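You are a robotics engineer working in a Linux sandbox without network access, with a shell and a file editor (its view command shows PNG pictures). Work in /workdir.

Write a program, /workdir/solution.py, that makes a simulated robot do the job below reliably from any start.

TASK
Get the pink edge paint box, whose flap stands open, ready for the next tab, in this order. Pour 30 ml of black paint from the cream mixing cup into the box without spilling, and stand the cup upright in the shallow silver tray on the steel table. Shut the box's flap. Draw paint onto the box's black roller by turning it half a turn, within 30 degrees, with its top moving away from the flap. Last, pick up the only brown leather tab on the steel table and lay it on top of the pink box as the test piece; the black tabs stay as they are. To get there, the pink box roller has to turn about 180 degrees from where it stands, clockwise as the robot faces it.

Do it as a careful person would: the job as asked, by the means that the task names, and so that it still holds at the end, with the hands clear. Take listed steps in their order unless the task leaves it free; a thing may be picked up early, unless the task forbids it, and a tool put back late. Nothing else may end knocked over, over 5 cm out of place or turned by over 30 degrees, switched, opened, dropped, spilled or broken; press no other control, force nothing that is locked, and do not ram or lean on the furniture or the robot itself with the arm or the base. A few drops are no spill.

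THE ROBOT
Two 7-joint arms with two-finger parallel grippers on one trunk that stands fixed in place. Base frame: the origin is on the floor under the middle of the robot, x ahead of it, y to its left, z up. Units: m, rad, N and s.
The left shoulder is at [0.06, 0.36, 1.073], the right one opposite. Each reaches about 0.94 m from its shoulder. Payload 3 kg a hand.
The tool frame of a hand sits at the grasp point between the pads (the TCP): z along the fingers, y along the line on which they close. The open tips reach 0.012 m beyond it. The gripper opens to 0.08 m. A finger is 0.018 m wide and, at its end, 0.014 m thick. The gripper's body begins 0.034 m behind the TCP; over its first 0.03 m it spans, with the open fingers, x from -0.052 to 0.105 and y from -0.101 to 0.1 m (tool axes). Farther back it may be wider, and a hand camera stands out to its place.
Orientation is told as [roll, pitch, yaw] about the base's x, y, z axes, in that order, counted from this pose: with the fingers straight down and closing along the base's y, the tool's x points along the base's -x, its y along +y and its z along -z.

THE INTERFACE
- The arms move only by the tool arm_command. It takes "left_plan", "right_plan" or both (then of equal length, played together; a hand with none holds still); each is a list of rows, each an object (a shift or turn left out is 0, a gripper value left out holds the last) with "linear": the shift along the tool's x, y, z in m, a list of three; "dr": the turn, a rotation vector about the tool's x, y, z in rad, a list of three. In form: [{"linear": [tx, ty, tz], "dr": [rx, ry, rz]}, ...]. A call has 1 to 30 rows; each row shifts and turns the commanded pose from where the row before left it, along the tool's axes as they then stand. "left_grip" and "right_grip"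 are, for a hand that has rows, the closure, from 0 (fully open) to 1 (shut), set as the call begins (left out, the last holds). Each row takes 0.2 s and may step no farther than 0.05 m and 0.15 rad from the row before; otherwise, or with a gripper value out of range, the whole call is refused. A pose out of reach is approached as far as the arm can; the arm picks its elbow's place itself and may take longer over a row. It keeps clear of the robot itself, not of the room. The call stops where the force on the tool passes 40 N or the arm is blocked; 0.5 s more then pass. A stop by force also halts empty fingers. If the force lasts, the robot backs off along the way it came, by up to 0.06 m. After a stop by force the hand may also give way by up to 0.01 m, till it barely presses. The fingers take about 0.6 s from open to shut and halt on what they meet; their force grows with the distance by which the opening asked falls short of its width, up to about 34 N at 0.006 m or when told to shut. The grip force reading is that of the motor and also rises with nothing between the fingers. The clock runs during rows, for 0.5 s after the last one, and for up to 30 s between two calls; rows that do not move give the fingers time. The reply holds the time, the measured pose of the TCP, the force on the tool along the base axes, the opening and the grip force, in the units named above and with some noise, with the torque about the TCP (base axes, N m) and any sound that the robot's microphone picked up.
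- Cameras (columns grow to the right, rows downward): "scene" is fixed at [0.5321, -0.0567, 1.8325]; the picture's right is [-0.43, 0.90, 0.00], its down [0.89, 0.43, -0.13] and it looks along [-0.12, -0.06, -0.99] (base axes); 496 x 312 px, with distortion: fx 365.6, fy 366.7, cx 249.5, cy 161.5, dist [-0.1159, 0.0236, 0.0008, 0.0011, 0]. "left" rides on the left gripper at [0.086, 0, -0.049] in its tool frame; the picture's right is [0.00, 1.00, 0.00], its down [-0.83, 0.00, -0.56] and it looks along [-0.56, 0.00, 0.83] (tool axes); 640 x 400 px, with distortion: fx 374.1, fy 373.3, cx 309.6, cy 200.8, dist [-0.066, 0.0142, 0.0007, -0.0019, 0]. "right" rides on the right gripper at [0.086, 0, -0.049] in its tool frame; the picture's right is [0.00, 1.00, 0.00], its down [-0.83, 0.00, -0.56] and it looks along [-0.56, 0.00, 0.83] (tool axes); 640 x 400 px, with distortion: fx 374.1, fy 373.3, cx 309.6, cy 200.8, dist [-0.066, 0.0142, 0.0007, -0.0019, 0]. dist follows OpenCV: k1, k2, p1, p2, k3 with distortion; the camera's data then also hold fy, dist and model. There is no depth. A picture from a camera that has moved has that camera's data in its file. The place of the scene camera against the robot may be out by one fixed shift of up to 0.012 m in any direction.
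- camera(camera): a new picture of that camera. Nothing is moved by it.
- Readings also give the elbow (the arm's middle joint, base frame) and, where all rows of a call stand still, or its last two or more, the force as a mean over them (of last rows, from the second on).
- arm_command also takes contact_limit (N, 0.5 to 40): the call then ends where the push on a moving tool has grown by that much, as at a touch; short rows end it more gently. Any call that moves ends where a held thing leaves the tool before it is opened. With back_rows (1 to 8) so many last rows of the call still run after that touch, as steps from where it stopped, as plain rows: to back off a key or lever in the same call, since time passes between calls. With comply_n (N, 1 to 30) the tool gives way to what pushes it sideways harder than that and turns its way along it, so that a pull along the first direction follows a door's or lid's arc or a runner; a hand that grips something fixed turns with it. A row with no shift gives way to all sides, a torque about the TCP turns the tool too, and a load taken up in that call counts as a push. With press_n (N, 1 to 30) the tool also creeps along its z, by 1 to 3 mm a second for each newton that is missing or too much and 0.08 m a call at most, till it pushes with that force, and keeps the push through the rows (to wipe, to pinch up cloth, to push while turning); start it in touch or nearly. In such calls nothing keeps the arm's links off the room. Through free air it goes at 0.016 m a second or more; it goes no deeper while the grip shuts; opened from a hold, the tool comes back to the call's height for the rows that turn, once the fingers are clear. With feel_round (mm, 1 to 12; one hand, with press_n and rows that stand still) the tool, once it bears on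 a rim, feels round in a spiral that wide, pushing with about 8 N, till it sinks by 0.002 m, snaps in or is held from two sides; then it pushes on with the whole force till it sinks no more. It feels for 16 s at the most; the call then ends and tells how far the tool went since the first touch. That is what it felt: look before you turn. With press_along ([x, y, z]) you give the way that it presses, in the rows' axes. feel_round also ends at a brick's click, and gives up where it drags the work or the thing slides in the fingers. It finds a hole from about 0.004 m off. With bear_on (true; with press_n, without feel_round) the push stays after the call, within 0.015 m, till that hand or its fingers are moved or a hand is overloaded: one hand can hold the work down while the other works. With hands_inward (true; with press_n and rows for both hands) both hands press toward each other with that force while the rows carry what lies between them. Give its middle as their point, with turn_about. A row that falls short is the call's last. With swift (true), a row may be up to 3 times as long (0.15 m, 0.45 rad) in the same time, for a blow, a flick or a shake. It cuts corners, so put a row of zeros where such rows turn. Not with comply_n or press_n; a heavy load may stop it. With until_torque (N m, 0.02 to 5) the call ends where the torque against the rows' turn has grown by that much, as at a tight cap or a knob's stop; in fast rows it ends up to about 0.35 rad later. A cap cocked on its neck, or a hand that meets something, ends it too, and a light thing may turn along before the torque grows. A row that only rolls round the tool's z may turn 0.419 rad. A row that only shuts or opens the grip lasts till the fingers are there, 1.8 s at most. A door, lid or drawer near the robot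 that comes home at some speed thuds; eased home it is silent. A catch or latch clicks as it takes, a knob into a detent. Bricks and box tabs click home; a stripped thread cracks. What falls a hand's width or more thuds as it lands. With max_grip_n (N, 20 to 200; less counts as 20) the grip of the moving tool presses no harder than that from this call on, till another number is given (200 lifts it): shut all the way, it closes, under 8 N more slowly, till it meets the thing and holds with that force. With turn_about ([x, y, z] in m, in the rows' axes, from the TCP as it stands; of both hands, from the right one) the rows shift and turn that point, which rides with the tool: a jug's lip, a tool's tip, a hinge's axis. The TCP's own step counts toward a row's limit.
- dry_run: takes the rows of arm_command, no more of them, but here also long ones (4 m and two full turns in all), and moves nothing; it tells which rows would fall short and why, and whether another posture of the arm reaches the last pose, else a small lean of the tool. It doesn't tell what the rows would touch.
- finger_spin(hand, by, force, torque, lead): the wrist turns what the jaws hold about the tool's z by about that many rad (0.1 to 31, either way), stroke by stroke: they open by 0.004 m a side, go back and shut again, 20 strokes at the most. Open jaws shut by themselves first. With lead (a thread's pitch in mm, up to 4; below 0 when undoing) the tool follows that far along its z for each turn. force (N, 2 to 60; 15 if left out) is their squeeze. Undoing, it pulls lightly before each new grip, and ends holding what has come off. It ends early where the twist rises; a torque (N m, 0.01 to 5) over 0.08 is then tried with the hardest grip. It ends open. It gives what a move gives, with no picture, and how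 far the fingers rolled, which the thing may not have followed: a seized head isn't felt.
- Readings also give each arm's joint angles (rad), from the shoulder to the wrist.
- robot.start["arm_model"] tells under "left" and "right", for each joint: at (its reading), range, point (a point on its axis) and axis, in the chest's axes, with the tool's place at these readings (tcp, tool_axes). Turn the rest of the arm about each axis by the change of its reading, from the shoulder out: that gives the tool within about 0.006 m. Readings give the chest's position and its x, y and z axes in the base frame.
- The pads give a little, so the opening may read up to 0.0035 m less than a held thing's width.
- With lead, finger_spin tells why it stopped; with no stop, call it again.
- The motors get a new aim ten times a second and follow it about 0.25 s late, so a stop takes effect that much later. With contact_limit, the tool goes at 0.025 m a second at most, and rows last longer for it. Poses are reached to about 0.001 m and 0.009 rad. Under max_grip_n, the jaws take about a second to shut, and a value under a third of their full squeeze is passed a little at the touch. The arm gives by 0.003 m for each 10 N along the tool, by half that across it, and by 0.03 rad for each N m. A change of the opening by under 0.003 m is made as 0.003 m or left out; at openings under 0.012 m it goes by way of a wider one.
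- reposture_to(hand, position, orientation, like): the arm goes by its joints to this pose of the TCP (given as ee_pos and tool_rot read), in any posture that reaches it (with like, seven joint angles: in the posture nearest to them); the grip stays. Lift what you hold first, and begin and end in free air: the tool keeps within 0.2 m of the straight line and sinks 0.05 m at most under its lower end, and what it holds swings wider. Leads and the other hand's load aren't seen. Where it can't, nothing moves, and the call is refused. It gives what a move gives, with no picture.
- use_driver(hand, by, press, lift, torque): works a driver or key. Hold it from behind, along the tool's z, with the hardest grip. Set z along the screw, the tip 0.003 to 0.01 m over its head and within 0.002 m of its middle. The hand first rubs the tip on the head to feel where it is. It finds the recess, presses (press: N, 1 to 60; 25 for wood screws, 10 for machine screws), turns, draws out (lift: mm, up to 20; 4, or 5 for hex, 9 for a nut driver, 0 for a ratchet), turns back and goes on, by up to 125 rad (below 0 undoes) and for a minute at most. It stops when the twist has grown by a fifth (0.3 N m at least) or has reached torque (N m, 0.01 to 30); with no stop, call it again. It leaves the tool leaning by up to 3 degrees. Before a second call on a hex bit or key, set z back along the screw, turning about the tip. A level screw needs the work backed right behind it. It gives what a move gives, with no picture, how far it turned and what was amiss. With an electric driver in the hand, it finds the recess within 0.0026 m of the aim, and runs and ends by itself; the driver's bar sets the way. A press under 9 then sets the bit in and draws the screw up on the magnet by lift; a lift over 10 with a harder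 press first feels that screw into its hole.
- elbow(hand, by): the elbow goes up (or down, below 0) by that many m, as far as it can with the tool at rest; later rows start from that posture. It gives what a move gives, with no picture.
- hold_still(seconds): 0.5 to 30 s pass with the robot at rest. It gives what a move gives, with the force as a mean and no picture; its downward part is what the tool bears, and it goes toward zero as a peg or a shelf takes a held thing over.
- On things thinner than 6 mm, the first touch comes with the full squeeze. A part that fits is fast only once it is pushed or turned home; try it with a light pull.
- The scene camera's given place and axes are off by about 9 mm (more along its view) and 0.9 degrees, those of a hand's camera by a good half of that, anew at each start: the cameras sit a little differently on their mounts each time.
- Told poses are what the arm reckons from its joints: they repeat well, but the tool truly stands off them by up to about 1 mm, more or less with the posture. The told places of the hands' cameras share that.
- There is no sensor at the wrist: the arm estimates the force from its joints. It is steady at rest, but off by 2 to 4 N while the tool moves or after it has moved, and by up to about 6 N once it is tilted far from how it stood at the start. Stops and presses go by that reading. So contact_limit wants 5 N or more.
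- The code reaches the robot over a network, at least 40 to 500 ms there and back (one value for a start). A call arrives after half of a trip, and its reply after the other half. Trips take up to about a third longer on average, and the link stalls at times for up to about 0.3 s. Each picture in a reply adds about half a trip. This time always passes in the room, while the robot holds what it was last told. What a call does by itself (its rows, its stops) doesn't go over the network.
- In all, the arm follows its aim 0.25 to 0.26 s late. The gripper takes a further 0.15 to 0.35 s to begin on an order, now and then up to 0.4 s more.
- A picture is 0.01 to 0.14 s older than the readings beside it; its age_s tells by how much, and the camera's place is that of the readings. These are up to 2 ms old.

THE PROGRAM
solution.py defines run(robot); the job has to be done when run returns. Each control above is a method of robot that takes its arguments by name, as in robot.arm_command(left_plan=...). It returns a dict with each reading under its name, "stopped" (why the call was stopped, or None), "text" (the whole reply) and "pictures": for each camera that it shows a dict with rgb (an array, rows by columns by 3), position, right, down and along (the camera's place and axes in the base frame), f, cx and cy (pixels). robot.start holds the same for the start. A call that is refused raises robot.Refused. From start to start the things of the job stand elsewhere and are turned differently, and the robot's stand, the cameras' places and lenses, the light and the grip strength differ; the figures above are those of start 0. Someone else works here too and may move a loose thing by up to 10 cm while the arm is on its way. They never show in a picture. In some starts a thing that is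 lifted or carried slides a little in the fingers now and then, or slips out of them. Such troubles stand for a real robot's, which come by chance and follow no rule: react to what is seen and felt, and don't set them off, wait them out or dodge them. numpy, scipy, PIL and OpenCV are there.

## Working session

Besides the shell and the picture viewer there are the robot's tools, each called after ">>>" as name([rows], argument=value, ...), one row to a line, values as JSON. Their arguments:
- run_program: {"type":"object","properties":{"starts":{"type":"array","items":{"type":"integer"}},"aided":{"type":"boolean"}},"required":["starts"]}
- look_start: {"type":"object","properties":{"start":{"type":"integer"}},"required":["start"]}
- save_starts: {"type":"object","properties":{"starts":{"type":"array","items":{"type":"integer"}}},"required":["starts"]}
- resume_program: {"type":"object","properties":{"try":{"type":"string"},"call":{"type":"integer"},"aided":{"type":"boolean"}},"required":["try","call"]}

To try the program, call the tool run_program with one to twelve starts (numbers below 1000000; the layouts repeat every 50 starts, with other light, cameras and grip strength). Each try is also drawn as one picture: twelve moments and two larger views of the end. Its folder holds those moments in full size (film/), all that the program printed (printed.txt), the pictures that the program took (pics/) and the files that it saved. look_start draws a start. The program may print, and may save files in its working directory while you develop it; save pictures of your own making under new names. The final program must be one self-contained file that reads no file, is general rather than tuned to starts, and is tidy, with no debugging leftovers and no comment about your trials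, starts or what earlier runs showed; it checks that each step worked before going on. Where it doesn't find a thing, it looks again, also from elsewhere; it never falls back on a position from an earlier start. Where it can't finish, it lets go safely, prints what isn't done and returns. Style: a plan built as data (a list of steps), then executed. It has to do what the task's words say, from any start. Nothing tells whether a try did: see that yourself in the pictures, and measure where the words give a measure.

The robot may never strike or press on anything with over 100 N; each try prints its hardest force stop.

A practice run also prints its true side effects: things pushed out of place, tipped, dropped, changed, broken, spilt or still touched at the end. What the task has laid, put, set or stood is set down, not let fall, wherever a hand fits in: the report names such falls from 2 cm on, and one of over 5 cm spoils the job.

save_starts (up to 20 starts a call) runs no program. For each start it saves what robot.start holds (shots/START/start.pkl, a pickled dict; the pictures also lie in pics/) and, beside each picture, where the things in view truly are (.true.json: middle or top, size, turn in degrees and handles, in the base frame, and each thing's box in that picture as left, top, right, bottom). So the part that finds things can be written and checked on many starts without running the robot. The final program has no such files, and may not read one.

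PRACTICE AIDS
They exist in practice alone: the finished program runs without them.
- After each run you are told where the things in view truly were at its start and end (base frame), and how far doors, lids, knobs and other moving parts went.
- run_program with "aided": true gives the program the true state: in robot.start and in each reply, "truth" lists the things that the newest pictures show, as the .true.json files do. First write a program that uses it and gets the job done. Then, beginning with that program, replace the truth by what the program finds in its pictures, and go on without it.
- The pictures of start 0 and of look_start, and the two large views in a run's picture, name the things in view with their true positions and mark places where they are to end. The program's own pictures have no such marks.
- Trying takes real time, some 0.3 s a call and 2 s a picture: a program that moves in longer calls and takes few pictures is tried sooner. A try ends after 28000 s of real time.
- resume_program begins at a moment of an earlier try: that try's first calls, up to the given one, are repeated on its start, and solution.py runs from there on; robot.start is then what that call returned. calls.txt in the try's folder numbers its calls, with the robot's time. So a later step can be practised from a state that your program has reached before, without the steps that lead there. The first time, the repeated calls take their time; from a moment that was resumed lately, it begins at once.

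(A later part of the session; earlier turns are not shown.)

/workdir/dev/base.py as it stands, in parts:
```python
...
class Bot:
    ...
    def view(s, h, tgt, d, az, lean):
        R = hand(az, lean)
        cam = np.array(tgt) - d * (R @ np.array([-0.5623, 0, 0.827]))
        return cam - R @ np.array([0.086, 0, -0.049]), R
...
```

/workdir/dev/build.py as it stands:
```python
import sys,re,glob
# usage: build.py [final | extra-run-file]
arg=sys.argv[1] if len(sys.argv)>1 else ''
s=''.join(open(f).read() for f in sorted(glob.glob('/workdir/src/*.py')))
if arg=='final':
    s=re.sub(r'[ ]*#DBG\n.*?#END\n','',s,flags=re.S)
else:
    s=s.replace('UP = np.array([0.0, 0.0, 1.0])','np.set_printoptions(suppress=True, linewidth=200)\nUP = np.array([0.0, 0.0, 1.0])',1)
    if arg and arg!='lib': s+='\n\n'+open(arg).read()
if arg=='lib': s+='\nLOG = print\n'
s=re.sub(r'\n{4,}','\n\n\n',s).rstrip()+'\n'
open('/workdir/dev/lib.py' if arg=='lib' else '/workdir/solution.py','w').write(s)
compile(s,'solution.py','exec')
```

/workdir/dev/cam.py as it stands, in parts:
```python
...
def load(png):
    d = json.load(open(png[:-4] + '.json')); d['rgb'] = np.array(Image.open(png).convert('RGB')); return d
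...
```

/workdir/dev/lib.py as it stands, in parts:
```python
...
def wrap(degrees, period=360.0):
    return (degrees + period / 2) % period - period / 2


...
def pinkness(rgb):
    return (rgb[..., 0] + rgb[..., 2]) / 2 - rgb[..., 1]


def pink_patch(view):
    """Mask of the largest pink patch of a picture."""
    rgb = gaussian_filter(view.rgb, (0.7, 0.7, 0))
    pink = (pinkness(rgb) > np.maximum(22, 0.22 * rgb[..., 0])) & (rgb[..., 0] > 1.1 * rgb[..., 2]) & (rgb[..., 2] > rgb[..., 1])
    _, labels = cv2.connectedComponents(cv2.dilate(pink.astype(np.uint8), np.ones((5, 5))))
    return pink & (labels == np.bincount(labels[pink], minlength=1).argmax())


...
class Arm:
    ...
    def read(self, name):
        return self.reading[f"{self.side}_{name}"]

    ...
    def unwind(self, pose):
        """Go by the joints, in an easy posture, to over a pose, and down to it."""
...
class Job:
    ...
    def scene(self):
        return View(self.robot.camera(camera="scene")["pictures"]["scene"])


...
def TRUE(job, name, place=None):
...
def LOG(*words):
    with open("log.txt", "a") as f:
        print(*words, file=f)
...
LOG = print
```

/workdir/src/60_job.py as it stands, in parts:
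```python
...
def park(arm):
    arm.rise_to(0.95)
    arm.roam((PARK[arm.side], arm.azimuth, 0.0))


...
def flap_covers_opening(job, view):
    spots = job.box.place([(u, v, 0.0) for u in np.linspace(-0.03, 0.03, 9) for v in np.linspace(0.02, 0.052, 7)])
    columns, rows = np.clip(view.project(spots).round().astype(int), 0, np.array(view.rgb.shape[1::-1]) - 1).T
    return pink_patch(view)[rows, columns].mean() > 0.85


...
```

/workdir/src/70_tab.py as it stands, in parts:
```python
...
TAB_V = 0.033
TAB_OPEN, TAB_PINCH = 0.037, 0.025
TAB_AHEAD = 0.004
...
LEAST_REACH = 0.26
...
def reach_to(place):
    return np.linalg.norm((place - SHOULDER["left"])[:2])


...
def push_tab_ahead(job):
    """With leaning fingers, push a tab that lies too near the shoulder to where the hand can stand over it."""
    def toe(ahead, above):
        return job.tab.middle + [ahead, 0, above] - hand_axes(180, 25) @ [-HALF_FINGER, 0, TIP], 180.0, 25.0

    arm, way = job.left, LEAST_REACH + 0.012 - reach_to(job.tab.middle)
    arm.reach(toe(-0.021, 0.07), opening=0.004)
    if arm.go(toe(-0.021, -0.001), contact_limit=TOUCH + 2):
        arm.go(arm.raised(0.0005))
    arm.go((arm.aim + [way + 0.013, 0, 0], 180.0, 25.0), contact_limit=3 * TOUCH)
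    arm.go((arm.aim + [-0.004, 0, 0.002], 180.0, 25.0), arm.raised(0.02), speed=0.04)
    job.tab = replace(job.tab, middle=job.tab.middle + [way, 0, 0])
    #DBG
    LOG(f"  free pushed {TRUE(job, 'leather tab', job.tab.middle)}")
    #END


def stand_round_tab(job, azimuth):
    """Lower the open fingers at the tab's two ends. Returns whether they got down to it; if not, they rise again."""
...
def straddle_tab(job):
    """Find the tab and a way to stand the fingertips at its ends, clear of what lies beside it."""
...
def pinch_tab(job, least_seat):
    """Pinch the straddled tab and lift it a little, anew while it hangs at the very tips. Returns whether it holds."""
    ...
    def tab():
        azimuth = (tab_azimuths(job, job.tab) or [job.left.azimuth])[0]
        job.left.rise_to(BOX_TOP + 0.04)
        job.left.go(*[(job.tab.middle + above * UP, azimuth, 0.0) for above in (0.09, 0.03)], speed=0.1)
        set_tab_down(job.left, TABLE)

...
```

```bash
cd /workdir && cat src/20_cam.py src/30_box.py
```

```text
# ---------------------------------------------------------------- pictures

class View:
    """A picture with its camera; `mount` corrects the camera's shift and turn, in its own axes."""

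    def __init__(self, picture, mount=np.zeros(6)):
        self.picture = picture
        self.rgb = np.asarray(picture["rgb"], np.float32)
        u, _, vt = np.linalg.svd(np.column_stack([picture["right"], picture["down"], picture["along"]]))
        self.told = (np.array(picture["position"], float), u @ vt)
        self.focal = np.array([picture["f"], picture.get("fy", picture["f"])], float)
        self.middle = np.array([picture["cx"], picture["cy"]], float)
        self.dist = np.array(picture.get("dist", np.zeros(5)), float)
        self.remount(mount)

    def remount(self, mount):
        self.position = self.told[0] + self.told[1] @ mount[:3]
        self.axes = self.told[1] @ turn(mount[3:6])

    def project(self, points):
        c = (np.asarray(points, float) - self.position) @ self.axes
        depth = np.maximum(c[..., 2], 1e-3)
        x, y = np.clip(c[..., 0] / depth, -1.5, 1.5), np.clip(c[..., 1] / depth, -1.5, 1.5)
        k1, k2, p1, p2, k3 = self.dist
        r2 = x * x + y * y
        gain = 1 + r2 * (k1 + r2 * (k2 + r2 * k3))
        bent = [x * gain + 2 * p1 * x * y + p2 * (r2 + 2 * x * x), y * gain + p1 * (r2 + 2 * y * y) + 2 * p2 * x * y]
        return np.stack(bent, -1) * self.focal + self.middle

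    def on_level(self, pixels, z):
        """Where the rays of these pixels meet the height z."""
        lens = np.array([[self.focal[0], 0, self.middle[0]], [0, self.focal[1], self.middle[1]], [0, 0, 1]])
        flat = cv2.undistortPoints(np.asarray(pixels, float).reshape(-1, 1, 2), lens, self.dist).reshape(-1, 2)
        rays = np.c_[flat, np.ones(len(flat))] @ self.axes.T
        return self.position + rays * ((z - self.position[2]) / np.minimum(rays[:, 2:], -1e-3))

    def shows(self, pixels, margin=2):
        rows, columns = self.rgb.shape[:2]
        return ((pixels >= margin) & (pixels <= np.array([columns, rows]) - 1 - margin)).all(-1)

    def level_map(self, middle, half, cell, hidden=None):
        """The picture laid flat at the height of `middle`, rows along x: colours, which are seen, places."""
        steps = np.arange(-round(half / cell), round(half / cell) + 1) * cell
        places = middle + np.stack(np.meshgrid(steps, steps, [0.0], indexing="ij"), -1)[:, :, 0]
        pixels = self.project(places).astype(np.float32)
        colours = cv2.remap(self.rgb, pixels[..., 0], pixels[..., 1], cv2.INTER_LINEAR, borderMode=cv2.BORDER_REPLICATE)
        seen = self.shows(pixels)
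        if hidden is not None:
            seen &= cv2.remap(hidden, pixels[..., 0], pixels[..., 1], cv2.INTER_NEAREST) == 0
        return colours, seen, places


def across(image, pixels, normals, reach):
    """Profiles of an image through these pixels, along their normals, in half pixels."""
    spots = pixels[:, None] + np.arange(-reach, reach + 0.1, 0.5)[:, None] * normals[:, None]
    return map_coordinates(image, [spots[..., 1], spots[..., 0]], order=1, mode="nearest")


def slope(profiles):
    return 2 * gaussian_filter1d(profiles, 1.5, axis=1, order=1, mode="nearest")


def strongest(profiles, pixels, normals):
    """The pixel, to a fraction, at which each profile is highest, and that height."""
    i = np.clip(profiles.argmax(1), 1, profiles.shape[1] - 2)
    a, b, c = (profiles[np.arange(len(i)), i + k] for k in (-1, 0, 1))
    steps = i + np.clip(0.5 * (a - c) / np.minimum(a - 2 * b + c, -1e-9), -1, 1) - profiles.shape[1] // 2
    return pixels + 0.5 * steps[:, None] * normals, b


def softened(errors, scale):
    """Errors whose squares grow only slowly beyond `scale`, so that strays count for little."""
    return np.sign(errors) * scale * np.sqrt(np.log1p((errors / scale) ** 2))


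def outline(size, corner, yaw=0.0, count=120):
    """Evenly spread points and outward normals of a level rectangle with rounded corners."""
    angles = np.radians(np.arange(0.5, 361))
    rays = np.c_[np.cos(angles), np.sin(angles), 0 * angles]
    fine = corner * rays + np.sign(rays) * (np.r_[size, 0] / 2 - corner)
    way = np.r_[0, np.cumsum(np.linalg.norm(np.diff(fine, axis=0), axis=1))]
    spots = np.linspace(0, way[-1], count, endpoint=False)
    points, normals = (np.column_stack([np.interp(spots, way, c) for c in a.T]) for a in (fine, rays))
    axes = turn(UP * math.radians(yaw))
    return points @ axes.T, normals @ axes.T


def circle(radius):
    return outline((2 * radius, 2 * radius), radius)


def match_outlines(view, middle, half, cell, shapes, hidden=None, count=1):
    """The places within `half` of `middle` where edges run along one of the shapes: (score, place, shape's index)."""
    border = max(np.abs(points).max() for points, _ in shapes) + 2 * cell
    colours, seen, places = view.level_map(middle, half + border, cell, hidden)
    logs = np.log(gaussian_filter(colours, (0.8, 0.8, 0)) + 20)
    layers = np.stack([logs.mean(-1), 2 * (logs[..., :2].mean(-1) - logs[..., 2])], -1)
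    steps = np.gradient(layers, axis=0) + 1j * np.gradient(layers, axis=1)
    edges = seen * (steps ** 2).sum(-1) / ((np.abs(steps) ** 2).sum(-1) + 0.02 ** 2)
    size = 2 * round(half / cell) + 1
    first = (len(edges) - size) // 2
    scores = np.zeros((len(shapes), size, size), np.float32)
    real, imag = edges.real.astype(np.float32), edges.imag.astype(np.float32)
    for score, (points, normals) in zip(scores, shapes):
        for (i, j), (x, y) in zip(first + np.round(points[:, :2] / cell).astype(int), normals[:, :2]):
            score += (x * x - y * y) * real[i:i + size, j:j + size] + 2 * x * y * imag[i:i + size, j:j + size]
        score /= len(points)
    best, places = scores.max(0), places[first:first + size, first:first + size]
    matches = []
    for _ in range(count):
        i, j = np.unravel_index(best.argmax(), best.shape)
        matches.append((float(best[i, j]), places[i, j], int(scores[:, i, j].argmax())))
        best[np.linalg.norm(places - places[i, j], axis=-1) < 0.03] = -1
    return matches


# ---------------------------------------------------------------- the paint box

def block(us, vs, zs):
    return np.array(list(itertools.product(us, vs, zs)), float)


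BOX_BODY = [block((-0.051, 0.051), (-0.0597, 0.0595), (-0.037, -0.008)),
            block((-0.055, 0.055), (-0.04, 0.065), (-0.0064, -0.003)),
            block((-0.055, -0.035), (-0.064, 0.0), (-0.0064, -0.003)),
            block((0.035, 0.055), (-0.064, 0.0), (-0.0064, -0.003))]
BOX_FLAP = block((-0.05, 0.05), (0.0, 0.051), (-0.0021, -0.0006))
BOX_WINDOWS = [block((-0.035, 0.035), (-0.055, -0.01), [0.0]), block((-0.044, 0.044), (0.014, 0.054), [0.0])]


@dataclass
class Box:
    top: np.ndarray
    yaw: float
    flap: float = FLAP_OPEN

    def place(self, points):
        return self.top + np.asarray(points) @ turn(UP * math.radians(self.yaw)).T

    def at(self, u, v, z=0.0):
        return self.place([u, v, z])

    def blocks(self):
        return self.place(BOX_BODY + [BOX_FLAP @ turn([math.radians(self.flap), 0, 0]).T + HINGE])


def pinkness(rgb):
    return (rgb[..., 0] + rgb[..., 2]) / 2 - rgb[..., 1]


def pink_patch(view):
    """Mask of the largest pink patch of a picture."""
    rgb = gaussian_filter(view.rgb, (0.7, 0.7, 0))
    pink = (pinkness(rgb) > np.maximum(22, 0.22 * rgb[..., 0])) & (rgb[..., 0] > 1.1 * rgb[..., 2]) & (rgb[..., 2] > rgb[..., 1])
    _, labels = cv2.connectedComponents(cv2.dilate(pink.astype(np.uint8), np.ones((5, 5))))
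    return pink & (labels == np.bincount(labels[pink], minlength=1).argmax())


def hull_middle(pixels):
    moments = cv2.moments(cv2.convexHull(np.asarray(pixels, np.float32).reshape(-1, 2)))
    return np.array([moments["m10"], moments["m01"]]) / max(moments["m00"], 1e-9)


def pink_place(view):
    """Rough place of the box's top in any picture, or None."""
    pixels = np.argwhere(pink_patch(view))[:, ::-1]
    area = len(pixels) * ((view.position[2] - BOX_TOP) / view.focal[0]) ** 2
    return view.on_level(hull_middle(pixels), BOX_TOP)[0] if area > 0.001 else None


def box_overlap(view, box, pink):
    """How well the box's drawing covers the pink patch, from 0 to 1."""
    drawn = np.zeros(pink.shape, np.uint8)
    *body, flap = box.blocks()
    for corners, value in [(b, 1) for b in body] + [(box.place(w), 0) for w in BOX_WINDOWS] + [(flap, 1)]:
        cv2.fillConvexPoly(drawn, cv2.convexHull(view.project(corners).round().astype(np.int32)), value)
    return (pink & (drawn > 0)).sum() / max((pink | (drawn > 0)).sum(), 1)


def centred(view, box, middle):
    """The box shifted so that its outline has that middle in the picture."""
    for _ in range(2):
        drawn, seen = view.on_level([hull_middle(view.project(box.blocks())), middle], box.top[2])
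        box = replace(box, top=box.top + seen - drawn)
    return box


def spot_box(view, flap):
    """The box in a near picture, to a few mm and degrees, or None."""
    place, pink = pink_place(view), pink_patch(view)
    if place is None:
        return None
    middle = hull_middle(np.argwhere(pink)[:, ::-1])
    trials = [centred(view, Box(place, yaw, flap), middle) for yaw in np.arange(-180.0, 180.0, 4.0)]
    box = max(trials, key=lambda trial: box_overlap(view, trial, pink))
    return box if box_overlap(view, box, pink) > 0.5 else None


def box_edges(view, box, reach):
    """Points of the box's outline as weights of its corners, their normals and where the picture has them."""
    blocks = box.blocks()
    corners = view.project(blocks).astype(np.float32)
    hulls = [cv2.convexHull(c, returnPoints=False)[:, 0] for c in corners]
    weights, normals = [], []
    for k, hull in enumerate(hulls):
        for a, b in zip(hull, np.roll(hull, -1)):
            length, side = np.linalg.norm(blocks[k, a] - blocks[k, b]), corners[k, b] - corners[k, a]
            normal = np.array([side[1], -side[0]]) / np.linalg.norm(side)
            for share in np.arange(0.01, length - 0.01, 0.003) / length if length > 0.035 else []:
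                pixel = view.project(blocks[k, a] + share * (blocks[k, b] - blocks[k, a])) + normal
                if all(cv2.pointPolygonTest(c[h], tuple(pixel), False) < 0 for c, h in zip(corners, hulls)):
                    weight = np.zeros(blocks.shape[:2])
                    weight[k, a], weight[k, b] = 1 - share, share
                    weights.append(weight.ravel())
                    normals.append(normal)
    weights, normals = np.array(weights), np.array(normals)
    pixels = view.project(weights @ blocks.reshape(-1, 3))
    found, drop = strongest(-slope(across(pinkness(view.rgb), pixels, normals, reach)), pixels, normals)
    good = (drop > 3) & view.shows(pixels, 4)
    return weights[good], normals[good], found[good], len(good)


def fit_box(views, box, mount, calibrate=False):
    """Fit the box, and if asked the camera's mount, to pictures. Returns both and the share of edges that fit."""
    def unpack(x):
        trial = replace(box, top=np.array([x[0], x[1], box.top[2]]), yaw=x[2])
        for view in views:
            view.remount(x[3:] if calibrate else mount)
        return trial

    def prior(x):
        return x[3:] / MOUNT_DOUBT if calibrate else []

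    def middle_errors(x):
        trial = unpack(x)
        errors = [hull_middle(view.project(trial.blocks())) - middle for view, middle in zip(views, middles)]
        return np.concatenate(errors + [prior(x), [x[2] - box.yaw]])

    def edge_errors(x):
        corners = unpack(x).blocks().reshape(-1, 3)
        return np.concatenate([((view.project(w @ corners) - p) * n).sum(1) for view, (w, n, p, _) in zip(views, edges)])

    x = np.r_[box.top[:2], box.yaw, mount if calibrate else []]
    scale = np.r_[0.003, 0.003, 1.0, MOUNT_DOUBT][:len(x)]
    if calibrate:
        middles = [hull_middle(np.argwhere(pink_patch(view))[:, ::-1]) for view in views]
        x = least_squares(middle_errors, x, x_scale=scale, diff_step=1e-3, loss="soft_l1", f_scale=3).x
    for reach in (12, 7, 4, 3):
        trial = unpack(x)
        edges = [box_edges(view, trial, reach) for view in views]
        if sum(len(edge[0]) for edge in edges) < 30:
            return box, mount, 0.0
        x = least_squares(lambda x: np.r_[softened(edge_errors(x), reach / 3), prior(x)], x, x_scale=scale, max_nfev=10).x
    fitting = (np.abs(edge_errors(x)) < 1.5).sum() / sum(edge[3] for edge in edges)
    return unpack(x), x[3:] if calibrate else mount, fitting
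```

```bash
cd /workdir && cat src/35_cup.py src/40_things.py; cat dev/x_tab.py dev/x_pinch.py
```

```text
# ---------------------------------------------------------------- the cup

RING = circle(1.0)[0]


@dataclass
class Cup:
    """The middle of the rim, the axis toward the rim, how far under the rim the paint stands, and the grip's squash."""
    rim: np.ndarray
    axis: np.ndarray
    depth: float
    squash: float = 0.0

    @property
    def foot(self):
        return self.rim - CUP_HEIGHT * self.axis

    def outlines(self, view):
        """The rim's outside, its inside and the paint's edge in a picture from the hand that may hold the cup."""
        spokes = RING @ turn(np.cross(UP, self.axis)).T
        spokes -= self.squash * np.outer(spokes @ view.axes[:, 0], view.axes[:, 0])
        mouth, walls = (CUP_RADIUS - CUP_WALL) * spokes, -self.axis - CUP_TAPER * spokes
        paint = mouth - walls * (self.depth * self.axis[2] + mouth[:, 2:]) / walls[:, 2:]
        return view.project(self.rim + np.stack([CUP_RADIUS * spokes, mouth, paint]))


def millilitres(depth):
    """The paint in an upright cup that stands this far under the rim."""
    radii = CUP_RADIUS - CUP_WALL - CUP_TAPER * np.array([depth, CUP_HEIGHT - CUP_FLOOR])
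    return 1e6 * math.pi * (radii[0] ** 3 - radii[1] ** 3) / (3 * CUP_TAPER)


def tilt_to_keep(volume):
    """The tilt at which just that many ml stay in the cup."""
    depths = np.linspace(0, CUP_HEIGHT - CUP_FLOOR, 300)
    radii = CUP_RADIUS - CUP_WALL - CUP_TAPER * depths

    def kept(tilt):
        chords = np.clip((radii[0] - depths / math.tan(math.radians(tilt))) / radii, -1, 1)
        return 1e6 * np.mean(radii ** 2 * (np.arccos(chords) - chords * np.sqrt(1 - chords ** 2))) * depths[-1]

    return brentq(lambda tilt: kept(tilt) - np.clip(volume, 0.1, kept(1.0)), 1.0, 100.0)


def outward(ring):
    normals = ring - ring.mean(0)
    return normals / np.linalg.norm(normals, axis=1, keepdims=True)


def inside_by(ring, pixels):
    return np.array([cv2.pointPolygonTest(ring.astype(np.float32), tuple(pixel), True) for pixel in pixels])


def cup_edges(view, cup, reach):
    """For the rim and for the paint: the normals, where the picture has the edge, which are clear, and which could be."""
    grey, yellow = view.rgb.mean(-1), view.rgb[..., :2].mean(-1) - view.rgb[..., 2]
    rim, mouth, paint = cup.outlines(view)
    rim_normals, paint_normals = outward(rim), outward(paint)
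    change = 0.4 * np.abs(slope(across(grey, rim, rim_normals, reach))) - slope(across(yellow, rim, rim_normals, reach))
    rim_found, rim_step = strongest(change, rim, rim_normals)
    # The paint mirrors the lamps, but ends in a dark ring: brightness with something darker beyond it is no edge.
    darkest_beyond = np.minimum.accumulate(across(grey, paint, paint_normals, reach)[:, ::-1], axis=1)[:, ::-1]
    paint_found, paint_step = strongest(slope(darkest_beyond), paint, paint_normals)
    rim_seen = view.shows(rim, reach) & (inside_by(paint, rim) < -reach - 3)
    paint_seen = view.shows(paint, reach) & (inside_by(mouth, paint) > reach / 2 + 1)
    return ((rim_normals, rim_found, rim_seen & (rim_step > 2), rim_seen),
            (paint_normals, paint_found, paint_seen & (paint_step > 3), paint_seen))


def fit_cup(view, cup, doubt, reaches):
    """Fit the cup to a picture, given the doubts of the guess's (place, height, tilt, squash). None if it does not fit."""
    def unpack(x):
        return Cup(cup.rim + x[:3], turn([x[3], x[4], 0]) @ cup.axis, cup.depth + x[5], cup.squash + x[6])

    def errors(x):
        rim, _, paint = unpack(x).outlines(view)
        # The paint's near and far edges are blurred by reflections, so only its width tells its depth.
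        paint[:, 1] += x[7] * (paint[:, 1] - paint[:, 1].mean())
        return [((ring - found) * normals).sum(1)[clear] for ring, (normals, found, clear, _) in zip((rim, paint), edges)]

    place, height, tilt, squash = doubt
    x, doubts = np.zeros(8), np.array([place, place, height, tilt, tilt, 0.03, squash, 0.01])
    for reach in reaches:
        edges = cup_edges(view, unpack(x), reach)
        x = least_squares(lambda x: np.r_[softened(np.concatenate(errors(x)), reach / 4), x / doubts], x,
                          x_scale=0.003, max_nfev=15).x
    fitting = [(np.abs(e) < 1.5).sum() / max(edge[3].sum(), 30) for e, edge in zip(errors(x), edges)]
    #DBG
    LOG(f"  cup fit {np.round(fitting, 2)} seen {[int(e[3].sum()) for e in edges]} x {(1000 * x).round(1)} squash {unpack(x).squash:.4f} ml {millilitres(unpack(x).depth):.1f}")
    #END
    return unpack(x) if min(fitting) > 0.5 else None


def paint_depth(view, cup):
    """The depth at which the paint's edge stands out best."""
    def step(depth):
        paint = replace(cup, depth=depth).outlines(view)[2]
        normals = outward(paint)
        inside, outside = across(grey, paint - normals, normals, 1), across(grey, paint + 6 * normals, normals, 4)
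        return np.median(np.log(outside.min(1) + 20) - np.log(inside.min(1) + 20))

    grey = view.rgb.mean(-1)
    return max(np.arange(0.008, CUP_HEIGHT, 0.001), key=step)


def rough_cups(view, middle, half, cell):
    rim = np.array([middle[0], middle[1], TABLE + CUP_HEIGHT])
    return [place for score, place, _ in match_outlines(view, rim, half, cell, [circle(CUP_RADIUS)], count=3) if score > 0.55]


def standing_cup(view, middle, half):
    """A cup with paint in it that stands within `half` of `middle`, or None."""
    for rim in rough_cups(view, middle, half, 0.001):
        cup = Cup(rim, UP, 0.0)
        cup = fit_cup(view, replace(cup, depth=paint_depth(view, cup)), (0.01, 0.002, 0.005, 0.001), (6, 5, 4, 4))
        if cup and abs(cup.rim[2] - rim[2]) < 0.008:
            return cup
    return None


# ---------------------------------------------------------------- the tray and the tab

@dataclass
class Flat:
    """Something flat: its middle and the heading of its long side."""
    middle: np.ndarray
    yaw: float


TRAY_YAWS = np.arange(0.0, 180.0, 3.0)
TRAY_SHAPES = [outline(np.array(TRAY_SIZE) - 0.003, 0.012, yaw) for yaw in TRAY_YAWS]


def rough_trays(view, middle, half, cell, least=0.6, hidden=None):
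    rim = np.array([middle[0], middle[1], TRAY_RIM])
    matches = match_outlines(view, rim, half, cell, TRAY_SHAPES, hidden, count=3)
    #DBG
    LOG(f"  tray {[(round(s, 2), p[:2].round(3).tolist(), float(TRAY_YAWS[k])) for s, p, k in matches]}")
    #END
    return [Flat(place, TRAY_YAWS[k]) for score, place, k in matches if score > least]


def brownness(rgb):
    red, green, blue = np.moveaxis(rgb, -1, 0)
    return np.minimum(1.5 * (red - green), np.minimum(red - blue, 5 * (green - blue) + 20)) / (red + 30)


def brown_tabs(view, middle, half, cell=0.0007):
    """The brown patches of a tab's size that lie at the height of `middle`, the brownest first."""
    colours, seen, places = view.level_map(middle, half, cell)
    cast = np.median(view.rgb[::4, ::4].reshape(-1, 3) / (view.rgb[::4, ::4].reshape(-1, 3).mean(1, keepdims=True) + 1), axis=0)
    brown = gaussian_filter(brownness(colours / np.clip(cast, 0.85, 1.15)), 1.0) * seen
    tabs = []
    for level in (0.1, 0.15, 0.2, 0.28, 0.36, 0.44):
        _, labels, stats, _ = cv2.connectedComponentsWithStats((brown > level).astype(np.uint8))
        for k in np.flatnonzero(np.abs(stats[:, 4] * cell ** 2 / (0.9 * np.prod(TAB_SIZE)) - 1) < 0.45):
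            patch = labels == k
            points = places[patch]
            spreads, axes = np.linalg.eigh(np.cov(points[:, :2].T))
            misfit = np.abs(3.7 * np.sqrt(spreads[::-1]) / TAB_SIZE - 1).max()
            near, round_it = (cv2.dilate(patch.astype(np.uint8), np.ones((2 * round(r / cell) + 1,) * 2)) for r in (0.002, 0.006))
            contrast = np.median(brown[patch]) - np.median(brown[round_it > near])
            if misfit < 0.25 and contrast > 0.16 and seen[near > 0].all():
                tabs.append((contrast - misfit, Flat(points.mean(0), bearing(axes[:, 1]))))
    #DBG
    LOG(f"  tabs {[(round(float(s), 2), t.middle[:2].round(4).tolist(), round(t.yaw)) for s, t in sorted(tabs, key=lambda t: -t[0])[:4]]}")
    #END
    return [tab for _, tab in sorted(tabs, key=lambda scored: -scored[0])]


PLAN = [PLAN[0], PLAN[1], ("watch", lambda job: watch_box(job, job.right), 1), PLAN[5], PLAN[6], PLAN[7]]
def pinches(job):
    for k in range(3):
        straddle_tab(job)
        pinch_tab(job, math.inf)

PLAN = [PLAN[0], ("pinches", pinches, 1)]
```

```bash
cd /workdir && ls runs | tail -30; grep -nE "STEP|MISS|free|  tab " runs/032_start18/log.txt | cut -c1-230 | head -30
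```

```text
025_start18
025_start44
025_start9
026_start16
027_start16
027_start18
027_start39
027_start44
028_start16
028_start18
029_start2
029_start39
030_start2
030_start39
031_start10
031_start11
031_start12
031_start13
031_start14
031_start3
031_start32
031_start40
031_start5
031_start6
031_start7
031_start8
032_start14
032_start16
032_start18
032_start6
1:STEP find the box with the left hand's camera
9:STEP pinches
14:  tab [0.2792 0.3324 0.752 ] 95 TRUE err [0.2 0.4 1. ] yaw 95.0 tilt 0
19:  free pushed TRUE err [0.3 4.4 1. ] yaw 90.0 tilt 0
23:  tab [0.3303 0.3283 0.752 ] 90 TRUE err [0.3 0.3 1. ] yaw 90.0 tilt 0
24:l t=36.1 [0.3343 0.3283 0.839 ] az 180 ln 0.0 err [ 1.2 -0.3  2.4] 1.8 F [1.0, 0.3, -1.1] op 0.0367 q [-2.17  0.35  2.01  3.03 -0.85  0.44  0.68] MISS None
26:l t=37.7 [0.3347 0.3283 0.7679] az 180 ln 0.0 err [ 0.3  0.1 70.5] 1.5 F [1.1, -0.4, -1.2] op 0.0367 q [-2.16  0.33  1.99  3.03 -0.85  0.4   0.68] MISS None
27:l t=60.2 [0.335  0.3284 0.758 ] az 180 ln 1.4 err [-0.4  0.2 68.4] 0.2 F [-0.7, 0.3, -0.4] op 0.0367 q [-2.08  0.24  1.93  3.03 -0.82  0.31  0.66] MISS None
28:  free blocked 180 at 0.8144
29:l t=61.0 [0.3343 0.3283 0.839 ] az 180 ln 0.0 err [  0.3   0.3 -12.6] 1.5 F [-0.6, 0.3, -0.5] op 0.0367 q [-2.08  0.24  1.93  3.03 -0.82  0.31  0.66] MISS None
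32:l t=63.6 [0.334  0.3297 0.839 ] az 200 ln 0.0 err [ 7.9 -3.5  5.2] 2.3 F [1.0, 0.6, 0.1] op 0.0367 q [-2.22  0.33  2.06  3.04 -0.88  0.37  1.01] MISS None
33:l t=64.4 [0.334  0.3297 0.839 ] az 200 ln 0.0 err [ 8.1 -3.5  5.4] 2.4 F [0.9, 0.8, 0.1] op 0.0367 q [-2.22  0.33  2.06  3.03 -0.87  0.38  1.01] MISS None
```

```bash
cd /workdir && python - <<'E'
import pickle,glob
f=sorted(glob.glob('shots/*/start.pkl'))
print(len(f))
s=pickle.load(open(f[0],'rb'))
import json
print(json.dumps(s['arm_model']['left'])[:1500])
E
ls dev
```

```text
50
{"at": [0.25988, 0.11589, 0.10105, 1.89839, -0.01309, 1.12766, 0.36495], "range": [[-2.86234, 2.86234], [-1.72788, 1.72788], [-2.86234, 2.86234], [0.10472, 3.03687], [-2.86234, 2.86234], [-0.57596, 3.12414], [-3.64774, 2.07694]], "point": [[0.06, 0.36, 0.0], [0.06, 0.36, 0.0], [0.0953, 0.3506, 0.3139], [0.172, 0.3216, 0.3044], [0.5294, 0.1858, 0.2143], [0.5294, 0.1858, 0.2143], [0.6116, 0.1544, 0.1074]], "axis": [[0.0, 0.0, -1.0], [0.257, 0.9664, 0.0], [-0.1118, 0.0297, -0.9933], [0.3525, 0.9357, -0.0117], [-0.8437, 0.3232, 0.4286], [0.3578, 0.9338, 0.0002], [-0.0003, -0.0001, 1.0]], "slides": [false, false, false, false, false, false, false], "tcp": [0.6116, 0.1544, 0.0074], "tool_axes": [[-1.0, 0.001, -0.0003], [0.001, 1.0, 0.0001], [0.0003, 0.0001, -1.0]]}
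base.py
boxfit0.py
build.py
cam.py
collect.py
lg.sh
lib.py
m1.py
m2.py
m3.py
m4.py
m5.py
mont.py
t2.py
t3.py
t_box.py
t_cup.py
t_free.py
t_lay.py
t_mount.py
t_scene.py
t_seat.py
x_drop.py
x_dry.py
x_pinch.py
x_pinch2.py
x_pinch3.py
x_tab.py
```

```bash
cd /workdir && sed -n 9,26p runs/032_start18/log.txt | cut -c1-200; echo; grep -A14 -E "STEP lay" runs/030_start39/log.txt | cut -c1-200 | head -20; echo;  grep -A24 -E "STEP lay" runs/028_start18/log.txt | cut -c1-200 | grep -v "tabs"; python - <<'E'
import json,glob,numpy as np
r=[]
for d in sorted(glob.glob('/workdir/shots/*')):
    for f in glob.glob(d+'/pics/*scene.true.json')+glob.glob(d+'/*scene.true.json'):
        T=json.load(open(f))
        T=T if isinstance(T,list) else T.get('things',T)
        for t in T:
            if t['name']=='leather tab' and 'brown' in json.dumps(t):
                c=np.array(t['centre']); r.append((round(float(np.hypot(c[0]-.06,c[1]-.36)),3),d.split('/')[-1],c[:2].round(3).tolist()))
print(sorted(r)[:12])
E
```

```text
STEP pinches
l t=20.9 [0.3803 0.1626 1.0655] az 170 ln 30.0 err [-0.3  0.1 -0.1] 0.1 F [0.5, 2.0, -1.4] op 0.0799 q [-0.03 -0.22  0.47  2.26  0.22  1.59  0.18] 
  tabs [(0.39, [0.2787, 0.3316], 96), (0.36, [0.2786, 0.3318], 96), (0.33, [0.2786, 0.3318], 96), (0.27, [0.2787, 0.3316], 96)]
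l t=23.2 [0.3083 0.3303 0.8704] az 180 ln 20.0 err [-0.7  0.1 -0.4] 0.2 F [-0.3, -0.6, -1.8] op 0.0799 q [-0.2  -0.3   0.35  2.96  0.19  0.83 -0.04] 
  tabs [(0.35, [0.2792, 0.3324], 95), (0.34, [0.2792, 0.3324], 95), (0.31, [0.2792, 0.3324], 96), (0.27, [0.2792, 0.3325], 95)]
  tab [0.2792 0.3324 0.752 ] 95 TRUE err [0.2 0.4 1. ] yaw 95.0 tilt 0
l t=24.8 [0.2551 0.3324 0.8367] az 180 ln 25.0 err [ 0.  -0.3  0. ] 0.4 F [0.4, -0.5, 0.9] op 0.0036 q [-0.77 -0.41  1.09  3.03  0.61  0.88 -0.32] 
l t=28.2 [0.2551 0.3324 0.7657] az 180 ln 25.0 err [-0.2  0.2 -0.1] 0.4 F [1.4, 0.6, -0.4] op 0.0036 q [-1.93 -0.26  2.27  2.98  0.69  0.53 -0.36] 
l t=31.3 [0.3191 0.3325 0.7656] az 180 ln 25.0 err [-0.1  0.3  0.5] 0.2 F [-0.1, 0.5, -1.4] op 0.0036 q [-2.   -0.38  2.27  2.79  0.67  0.67 -0.4 ] 
l t=32.7 [0.3191 0.3326 0.7858] az 180 ln 25.0 err [-0.4  0.2 -0.3] 0.2 F [-0.2, 0.8, -1.0] op 0.0036 q [-1.89 -0.3   2.13  2.82  0.55  0.69 -0.31] 
  free pushed TRUE err [0.3 4.4 1. ] yaw 90.0 tilt 0
l t=33.8 [0.3189 0.3327 0.832 ] az 180 ln 25.0 err [ 0.3  0.  -0.6] 0.1 F [0.6, 1.8, -2.4] op 0.0036 q [-1.77  0.21  1.76  2.86 -0.27  0.79  0.28] 
l t=34.8 [0.3452 0.3337 0.8704] az 185 ln 20.0 err [ 0.2 -0.   0.5] 0.1 F [-0.4, 1.1, -0.7] op 0.0036 q [-2.02  0.4   1.97  2.83 -0.42  0.88  0.47] 
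  tabs [(0.36, [0.3303, 0.3283], 90), (0.33, [0.3303, 0.3282], 90), (0.31, [0.3303, 0.3283], 90), (0.28, [0.3303, 0.3283], 90)]
  tab [0.3303 0.3283 0.752 ] 90 TRUE err [0.3 0.3 1. ] yaw 90.0 tilt 0
l t=36.1 [0.3343 0.3283 0.839 ] az 180 ln 0.0 err [ 1.2 -0.3  2.4] 1.8 F [1.0, 0.3, -1.1] op 0.0367 q [-2.17  0.35  2.01  3.03 -0.85  0.44  0.68] MISS None
l t=36.9 [0.3343 0.3283 0.839 ] az 180 ln 0.0 err [1.  0.1 2.2] 1.5 F [1.6, 1.0, -1.4] op 0.0367 q [-2.18  0.35  2.    3.03 -0.86  0.43  0.68] 
l t=37.7 [0.3347 0.3283 0.7679] az 180 ln 0.0 err [ 0.3  0.1 70.5] 1.5 F [1.1, -0.4, -1.2] op 0.0367 q [-2.16  0.33  1.99  3.03 -0.85  0.4   0.68] MISS None


STEP lay the brown tab on the box
l t=72.9 [0.3803 0.1626 1.0655] az 170 ln 30.0 err [-1.2  0.4 -0.1] 0.4 F [1.0, 0.7, -1.0] op 0.0005 q [ 0.22 -0.2   0.24  2.26  0.18  1.58  0.22] 
l t=75.1 [0.3082 0.33   0.8704] az 180 ln 20.0 err [-0.5 -0.1  0.4] 0.2 F [0.6, -0.7, -0.4] op 0.0005 q [ 0.03 -0.29  0.08  2.96  0.08  0.82  0.04] 
  tab [0.2792 0.3328 0.752 ] 96 TRUE err [0.2 0.8 1. ] yaw 95.0 tilt 0
l t=77.5 [0.4777 0.25   0.8979] az 180 ln -10.0 err [-0.4  1.6 -0.1] 0.3 F [-0.8, 0.3, -1.1] op 0.0005 q [ 0.04 -0.06  0.22  2.73 -0.1   0.3   0.35] 
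  free? [0.2792 0.3328 0.752 ] TRUE err [0.2 0.8 1. ] yaw 95.0 tilt 0
l t=83.2 [0.2551 0.3328 0.8347] az 180 ln 25.0 err [-0.   0.2  0.6] 0.2 F [1.7, 0.8, -1.8] op 0.0048 q [-0.99 -0.72  1.44  2.99  0.93  1.1  -0.56] 
l t=86.5 [0.2551 0.3328 0.7659] az 180 ln 25.0 err [ 0.6 -0.3 -0.5] 0.2 F [-0.3, 0.6, 0.4] op 0.0048 q [-1.46 -0.63  1.99  2.91  1.14  0.86 -0.67] 
l t=88.6 [0.3161 0.3328 0.7659] az 180 ln 25.0 err [-30.5  -0.2   0.3] 0.1 F [0.0, 0.3, -1.5] op 0.0048 q [-1.54 -0.67  1.99  2.83  1.1   0.9  -0.66] MISS stopped in row 2 (left hand): the force on th
l t=90.0 [0.2856 0.3326 0.7862] az 180 ln 25.0 err [ 0.2 -0.1 -0.8] 0.4 F [-0.2, 0.2, -1.2] op 0.0048 q [-1.44 -0.63  1.86  2.86  1.03  0.92 -0.63] 
  free way 0 lean 25.0 TRUE err [23.2 -1.2  1. ] yaw 95.0 tilt 0
l t=91.0 [0.2857 0.3326 0.832 ] az 180 ln 25.0 err [-0.3  0.  -0.3] 0.5 F [0.4, 1.2, -1.4] op 0.0048 q [-1.14 -0.65  1.51  2.91  0.88  1.04 -0.55] 
l t=92.0 [0.3421 0.3344 0.8704] az 186 ln 20.0 err [0.7 0.2 0.1] 0.3 F [-0.7, 1.2, -0.9] op 0.0048 q [-1.18 -0.7   1.4   2.79  0.83  1.13 -0.48] 
l t=92.8 [0.319  0.3347 0.8704] az 180 ln 20.0 err [ 0.   0.4 -0.1] 0.2 F [2.1, 0.6, -1.3] op 0.0048 q [-1.06 -0.73  1.34  2.86  0.83  1.12 -0.55] 
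  tab [0.3036 0.3347 0.752 ] 95 TRUE err [-0.4  0.7  1. ] yaw 95.0 tilt 0
l t=94.5 [0.4281 0.2923 0.8979] az 180 ln -10.0 err [-0.3  0.1 -0.3] 0.4 F [-0.9, 0.3, -0.8] op 0.0048 q [-0.98 -0.74  1.42  2.8   1.23  0.7  -0.62] 
  free? [0.3036 0.3347 0.752 ] TRUE err [-0.4  0.7  1. ] yaw 95.0 tilt 0
l t=96.9 [0.2851 0.3192 0.8347] az 220 ln 25.0 err [-0.5 -0.5 -0.5] 0.1 F [1.2, -0.5, -3.9] op 0.0048 q [-1.15 -0.64  1.41  2.95  1.1   1.12 -0.11] 
l t=100.3 [0.2851 0.3192 0.7659] az 220 ln 25.0 err [0.2 0.3 0.1] 0.2 F [-0.1, 0.4, -1.4] op 0.0048 q [-1.64 -0.59  1.97  2.87  1.32  0.95 -0.27] 
[]
```

```bash
cd /workdir && python - <<'E'
import re
p='src/70_tab.py'; s=open(p).read()
s=s.replace("TAB_OPEN, TAB_PINCH = 0.037, 0.025","TAB_OPEN, TAB_PINCH = 0.042, 0.025")
s=s.replace("arm, way = job.left, LEAST_REACH + 0.012 - reach_to(job.tab.middle)","arm, way = job.left, LEAST_REACH + 0.025 - reach_to(job.tab.middle)")
s=s.replace("""    job.tab = replace(job.tab, middle=job.tab.middle + [way, 0, 0])
    #DBG
    LOG(f"  free pushed {TRUE(job, 'leather tab', job.tab.middle)}")
    #END
""","""    job.tab = replace(job.tab, middle=job.tab.middle + [way, 0, 0])
    #DBG
    LOG(f"  free pushed {TRUE(job, 'leather tab', job.tab.middle)}")
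    #END
    park(arm)
    arm.unwind(arm.pose)
""")
s=s.replace("""        straddle_tab(job)
        if pinch_tab(job, least_seat):
            return
""","""        straddle_tab(job)
        # A tab that is pinched askew is not let go again, since a second pinch would fling it away.
        askew = abs(wrap(job.tab.yaw + 90 - job.left.azimuth, 180)) > 10
        if pinch_tab(job, -math.inf if askew else least_seat):
            return
""")
open(p,'w').write(s)
p='src/60_job.py'; s=open(p).read()
s=s.replace("""    return pink_patch(view)[rows, columns].mean() > 0.85
""","""    rgb = view.rgb[rows, columns]
    return (pinkness(rgb) > 0.12 * rgb[:, 0] + 6).mean() > 0.7
""")
open(p,'w').write(s)
E
python dev/build.py
```

```text
(no output)
```

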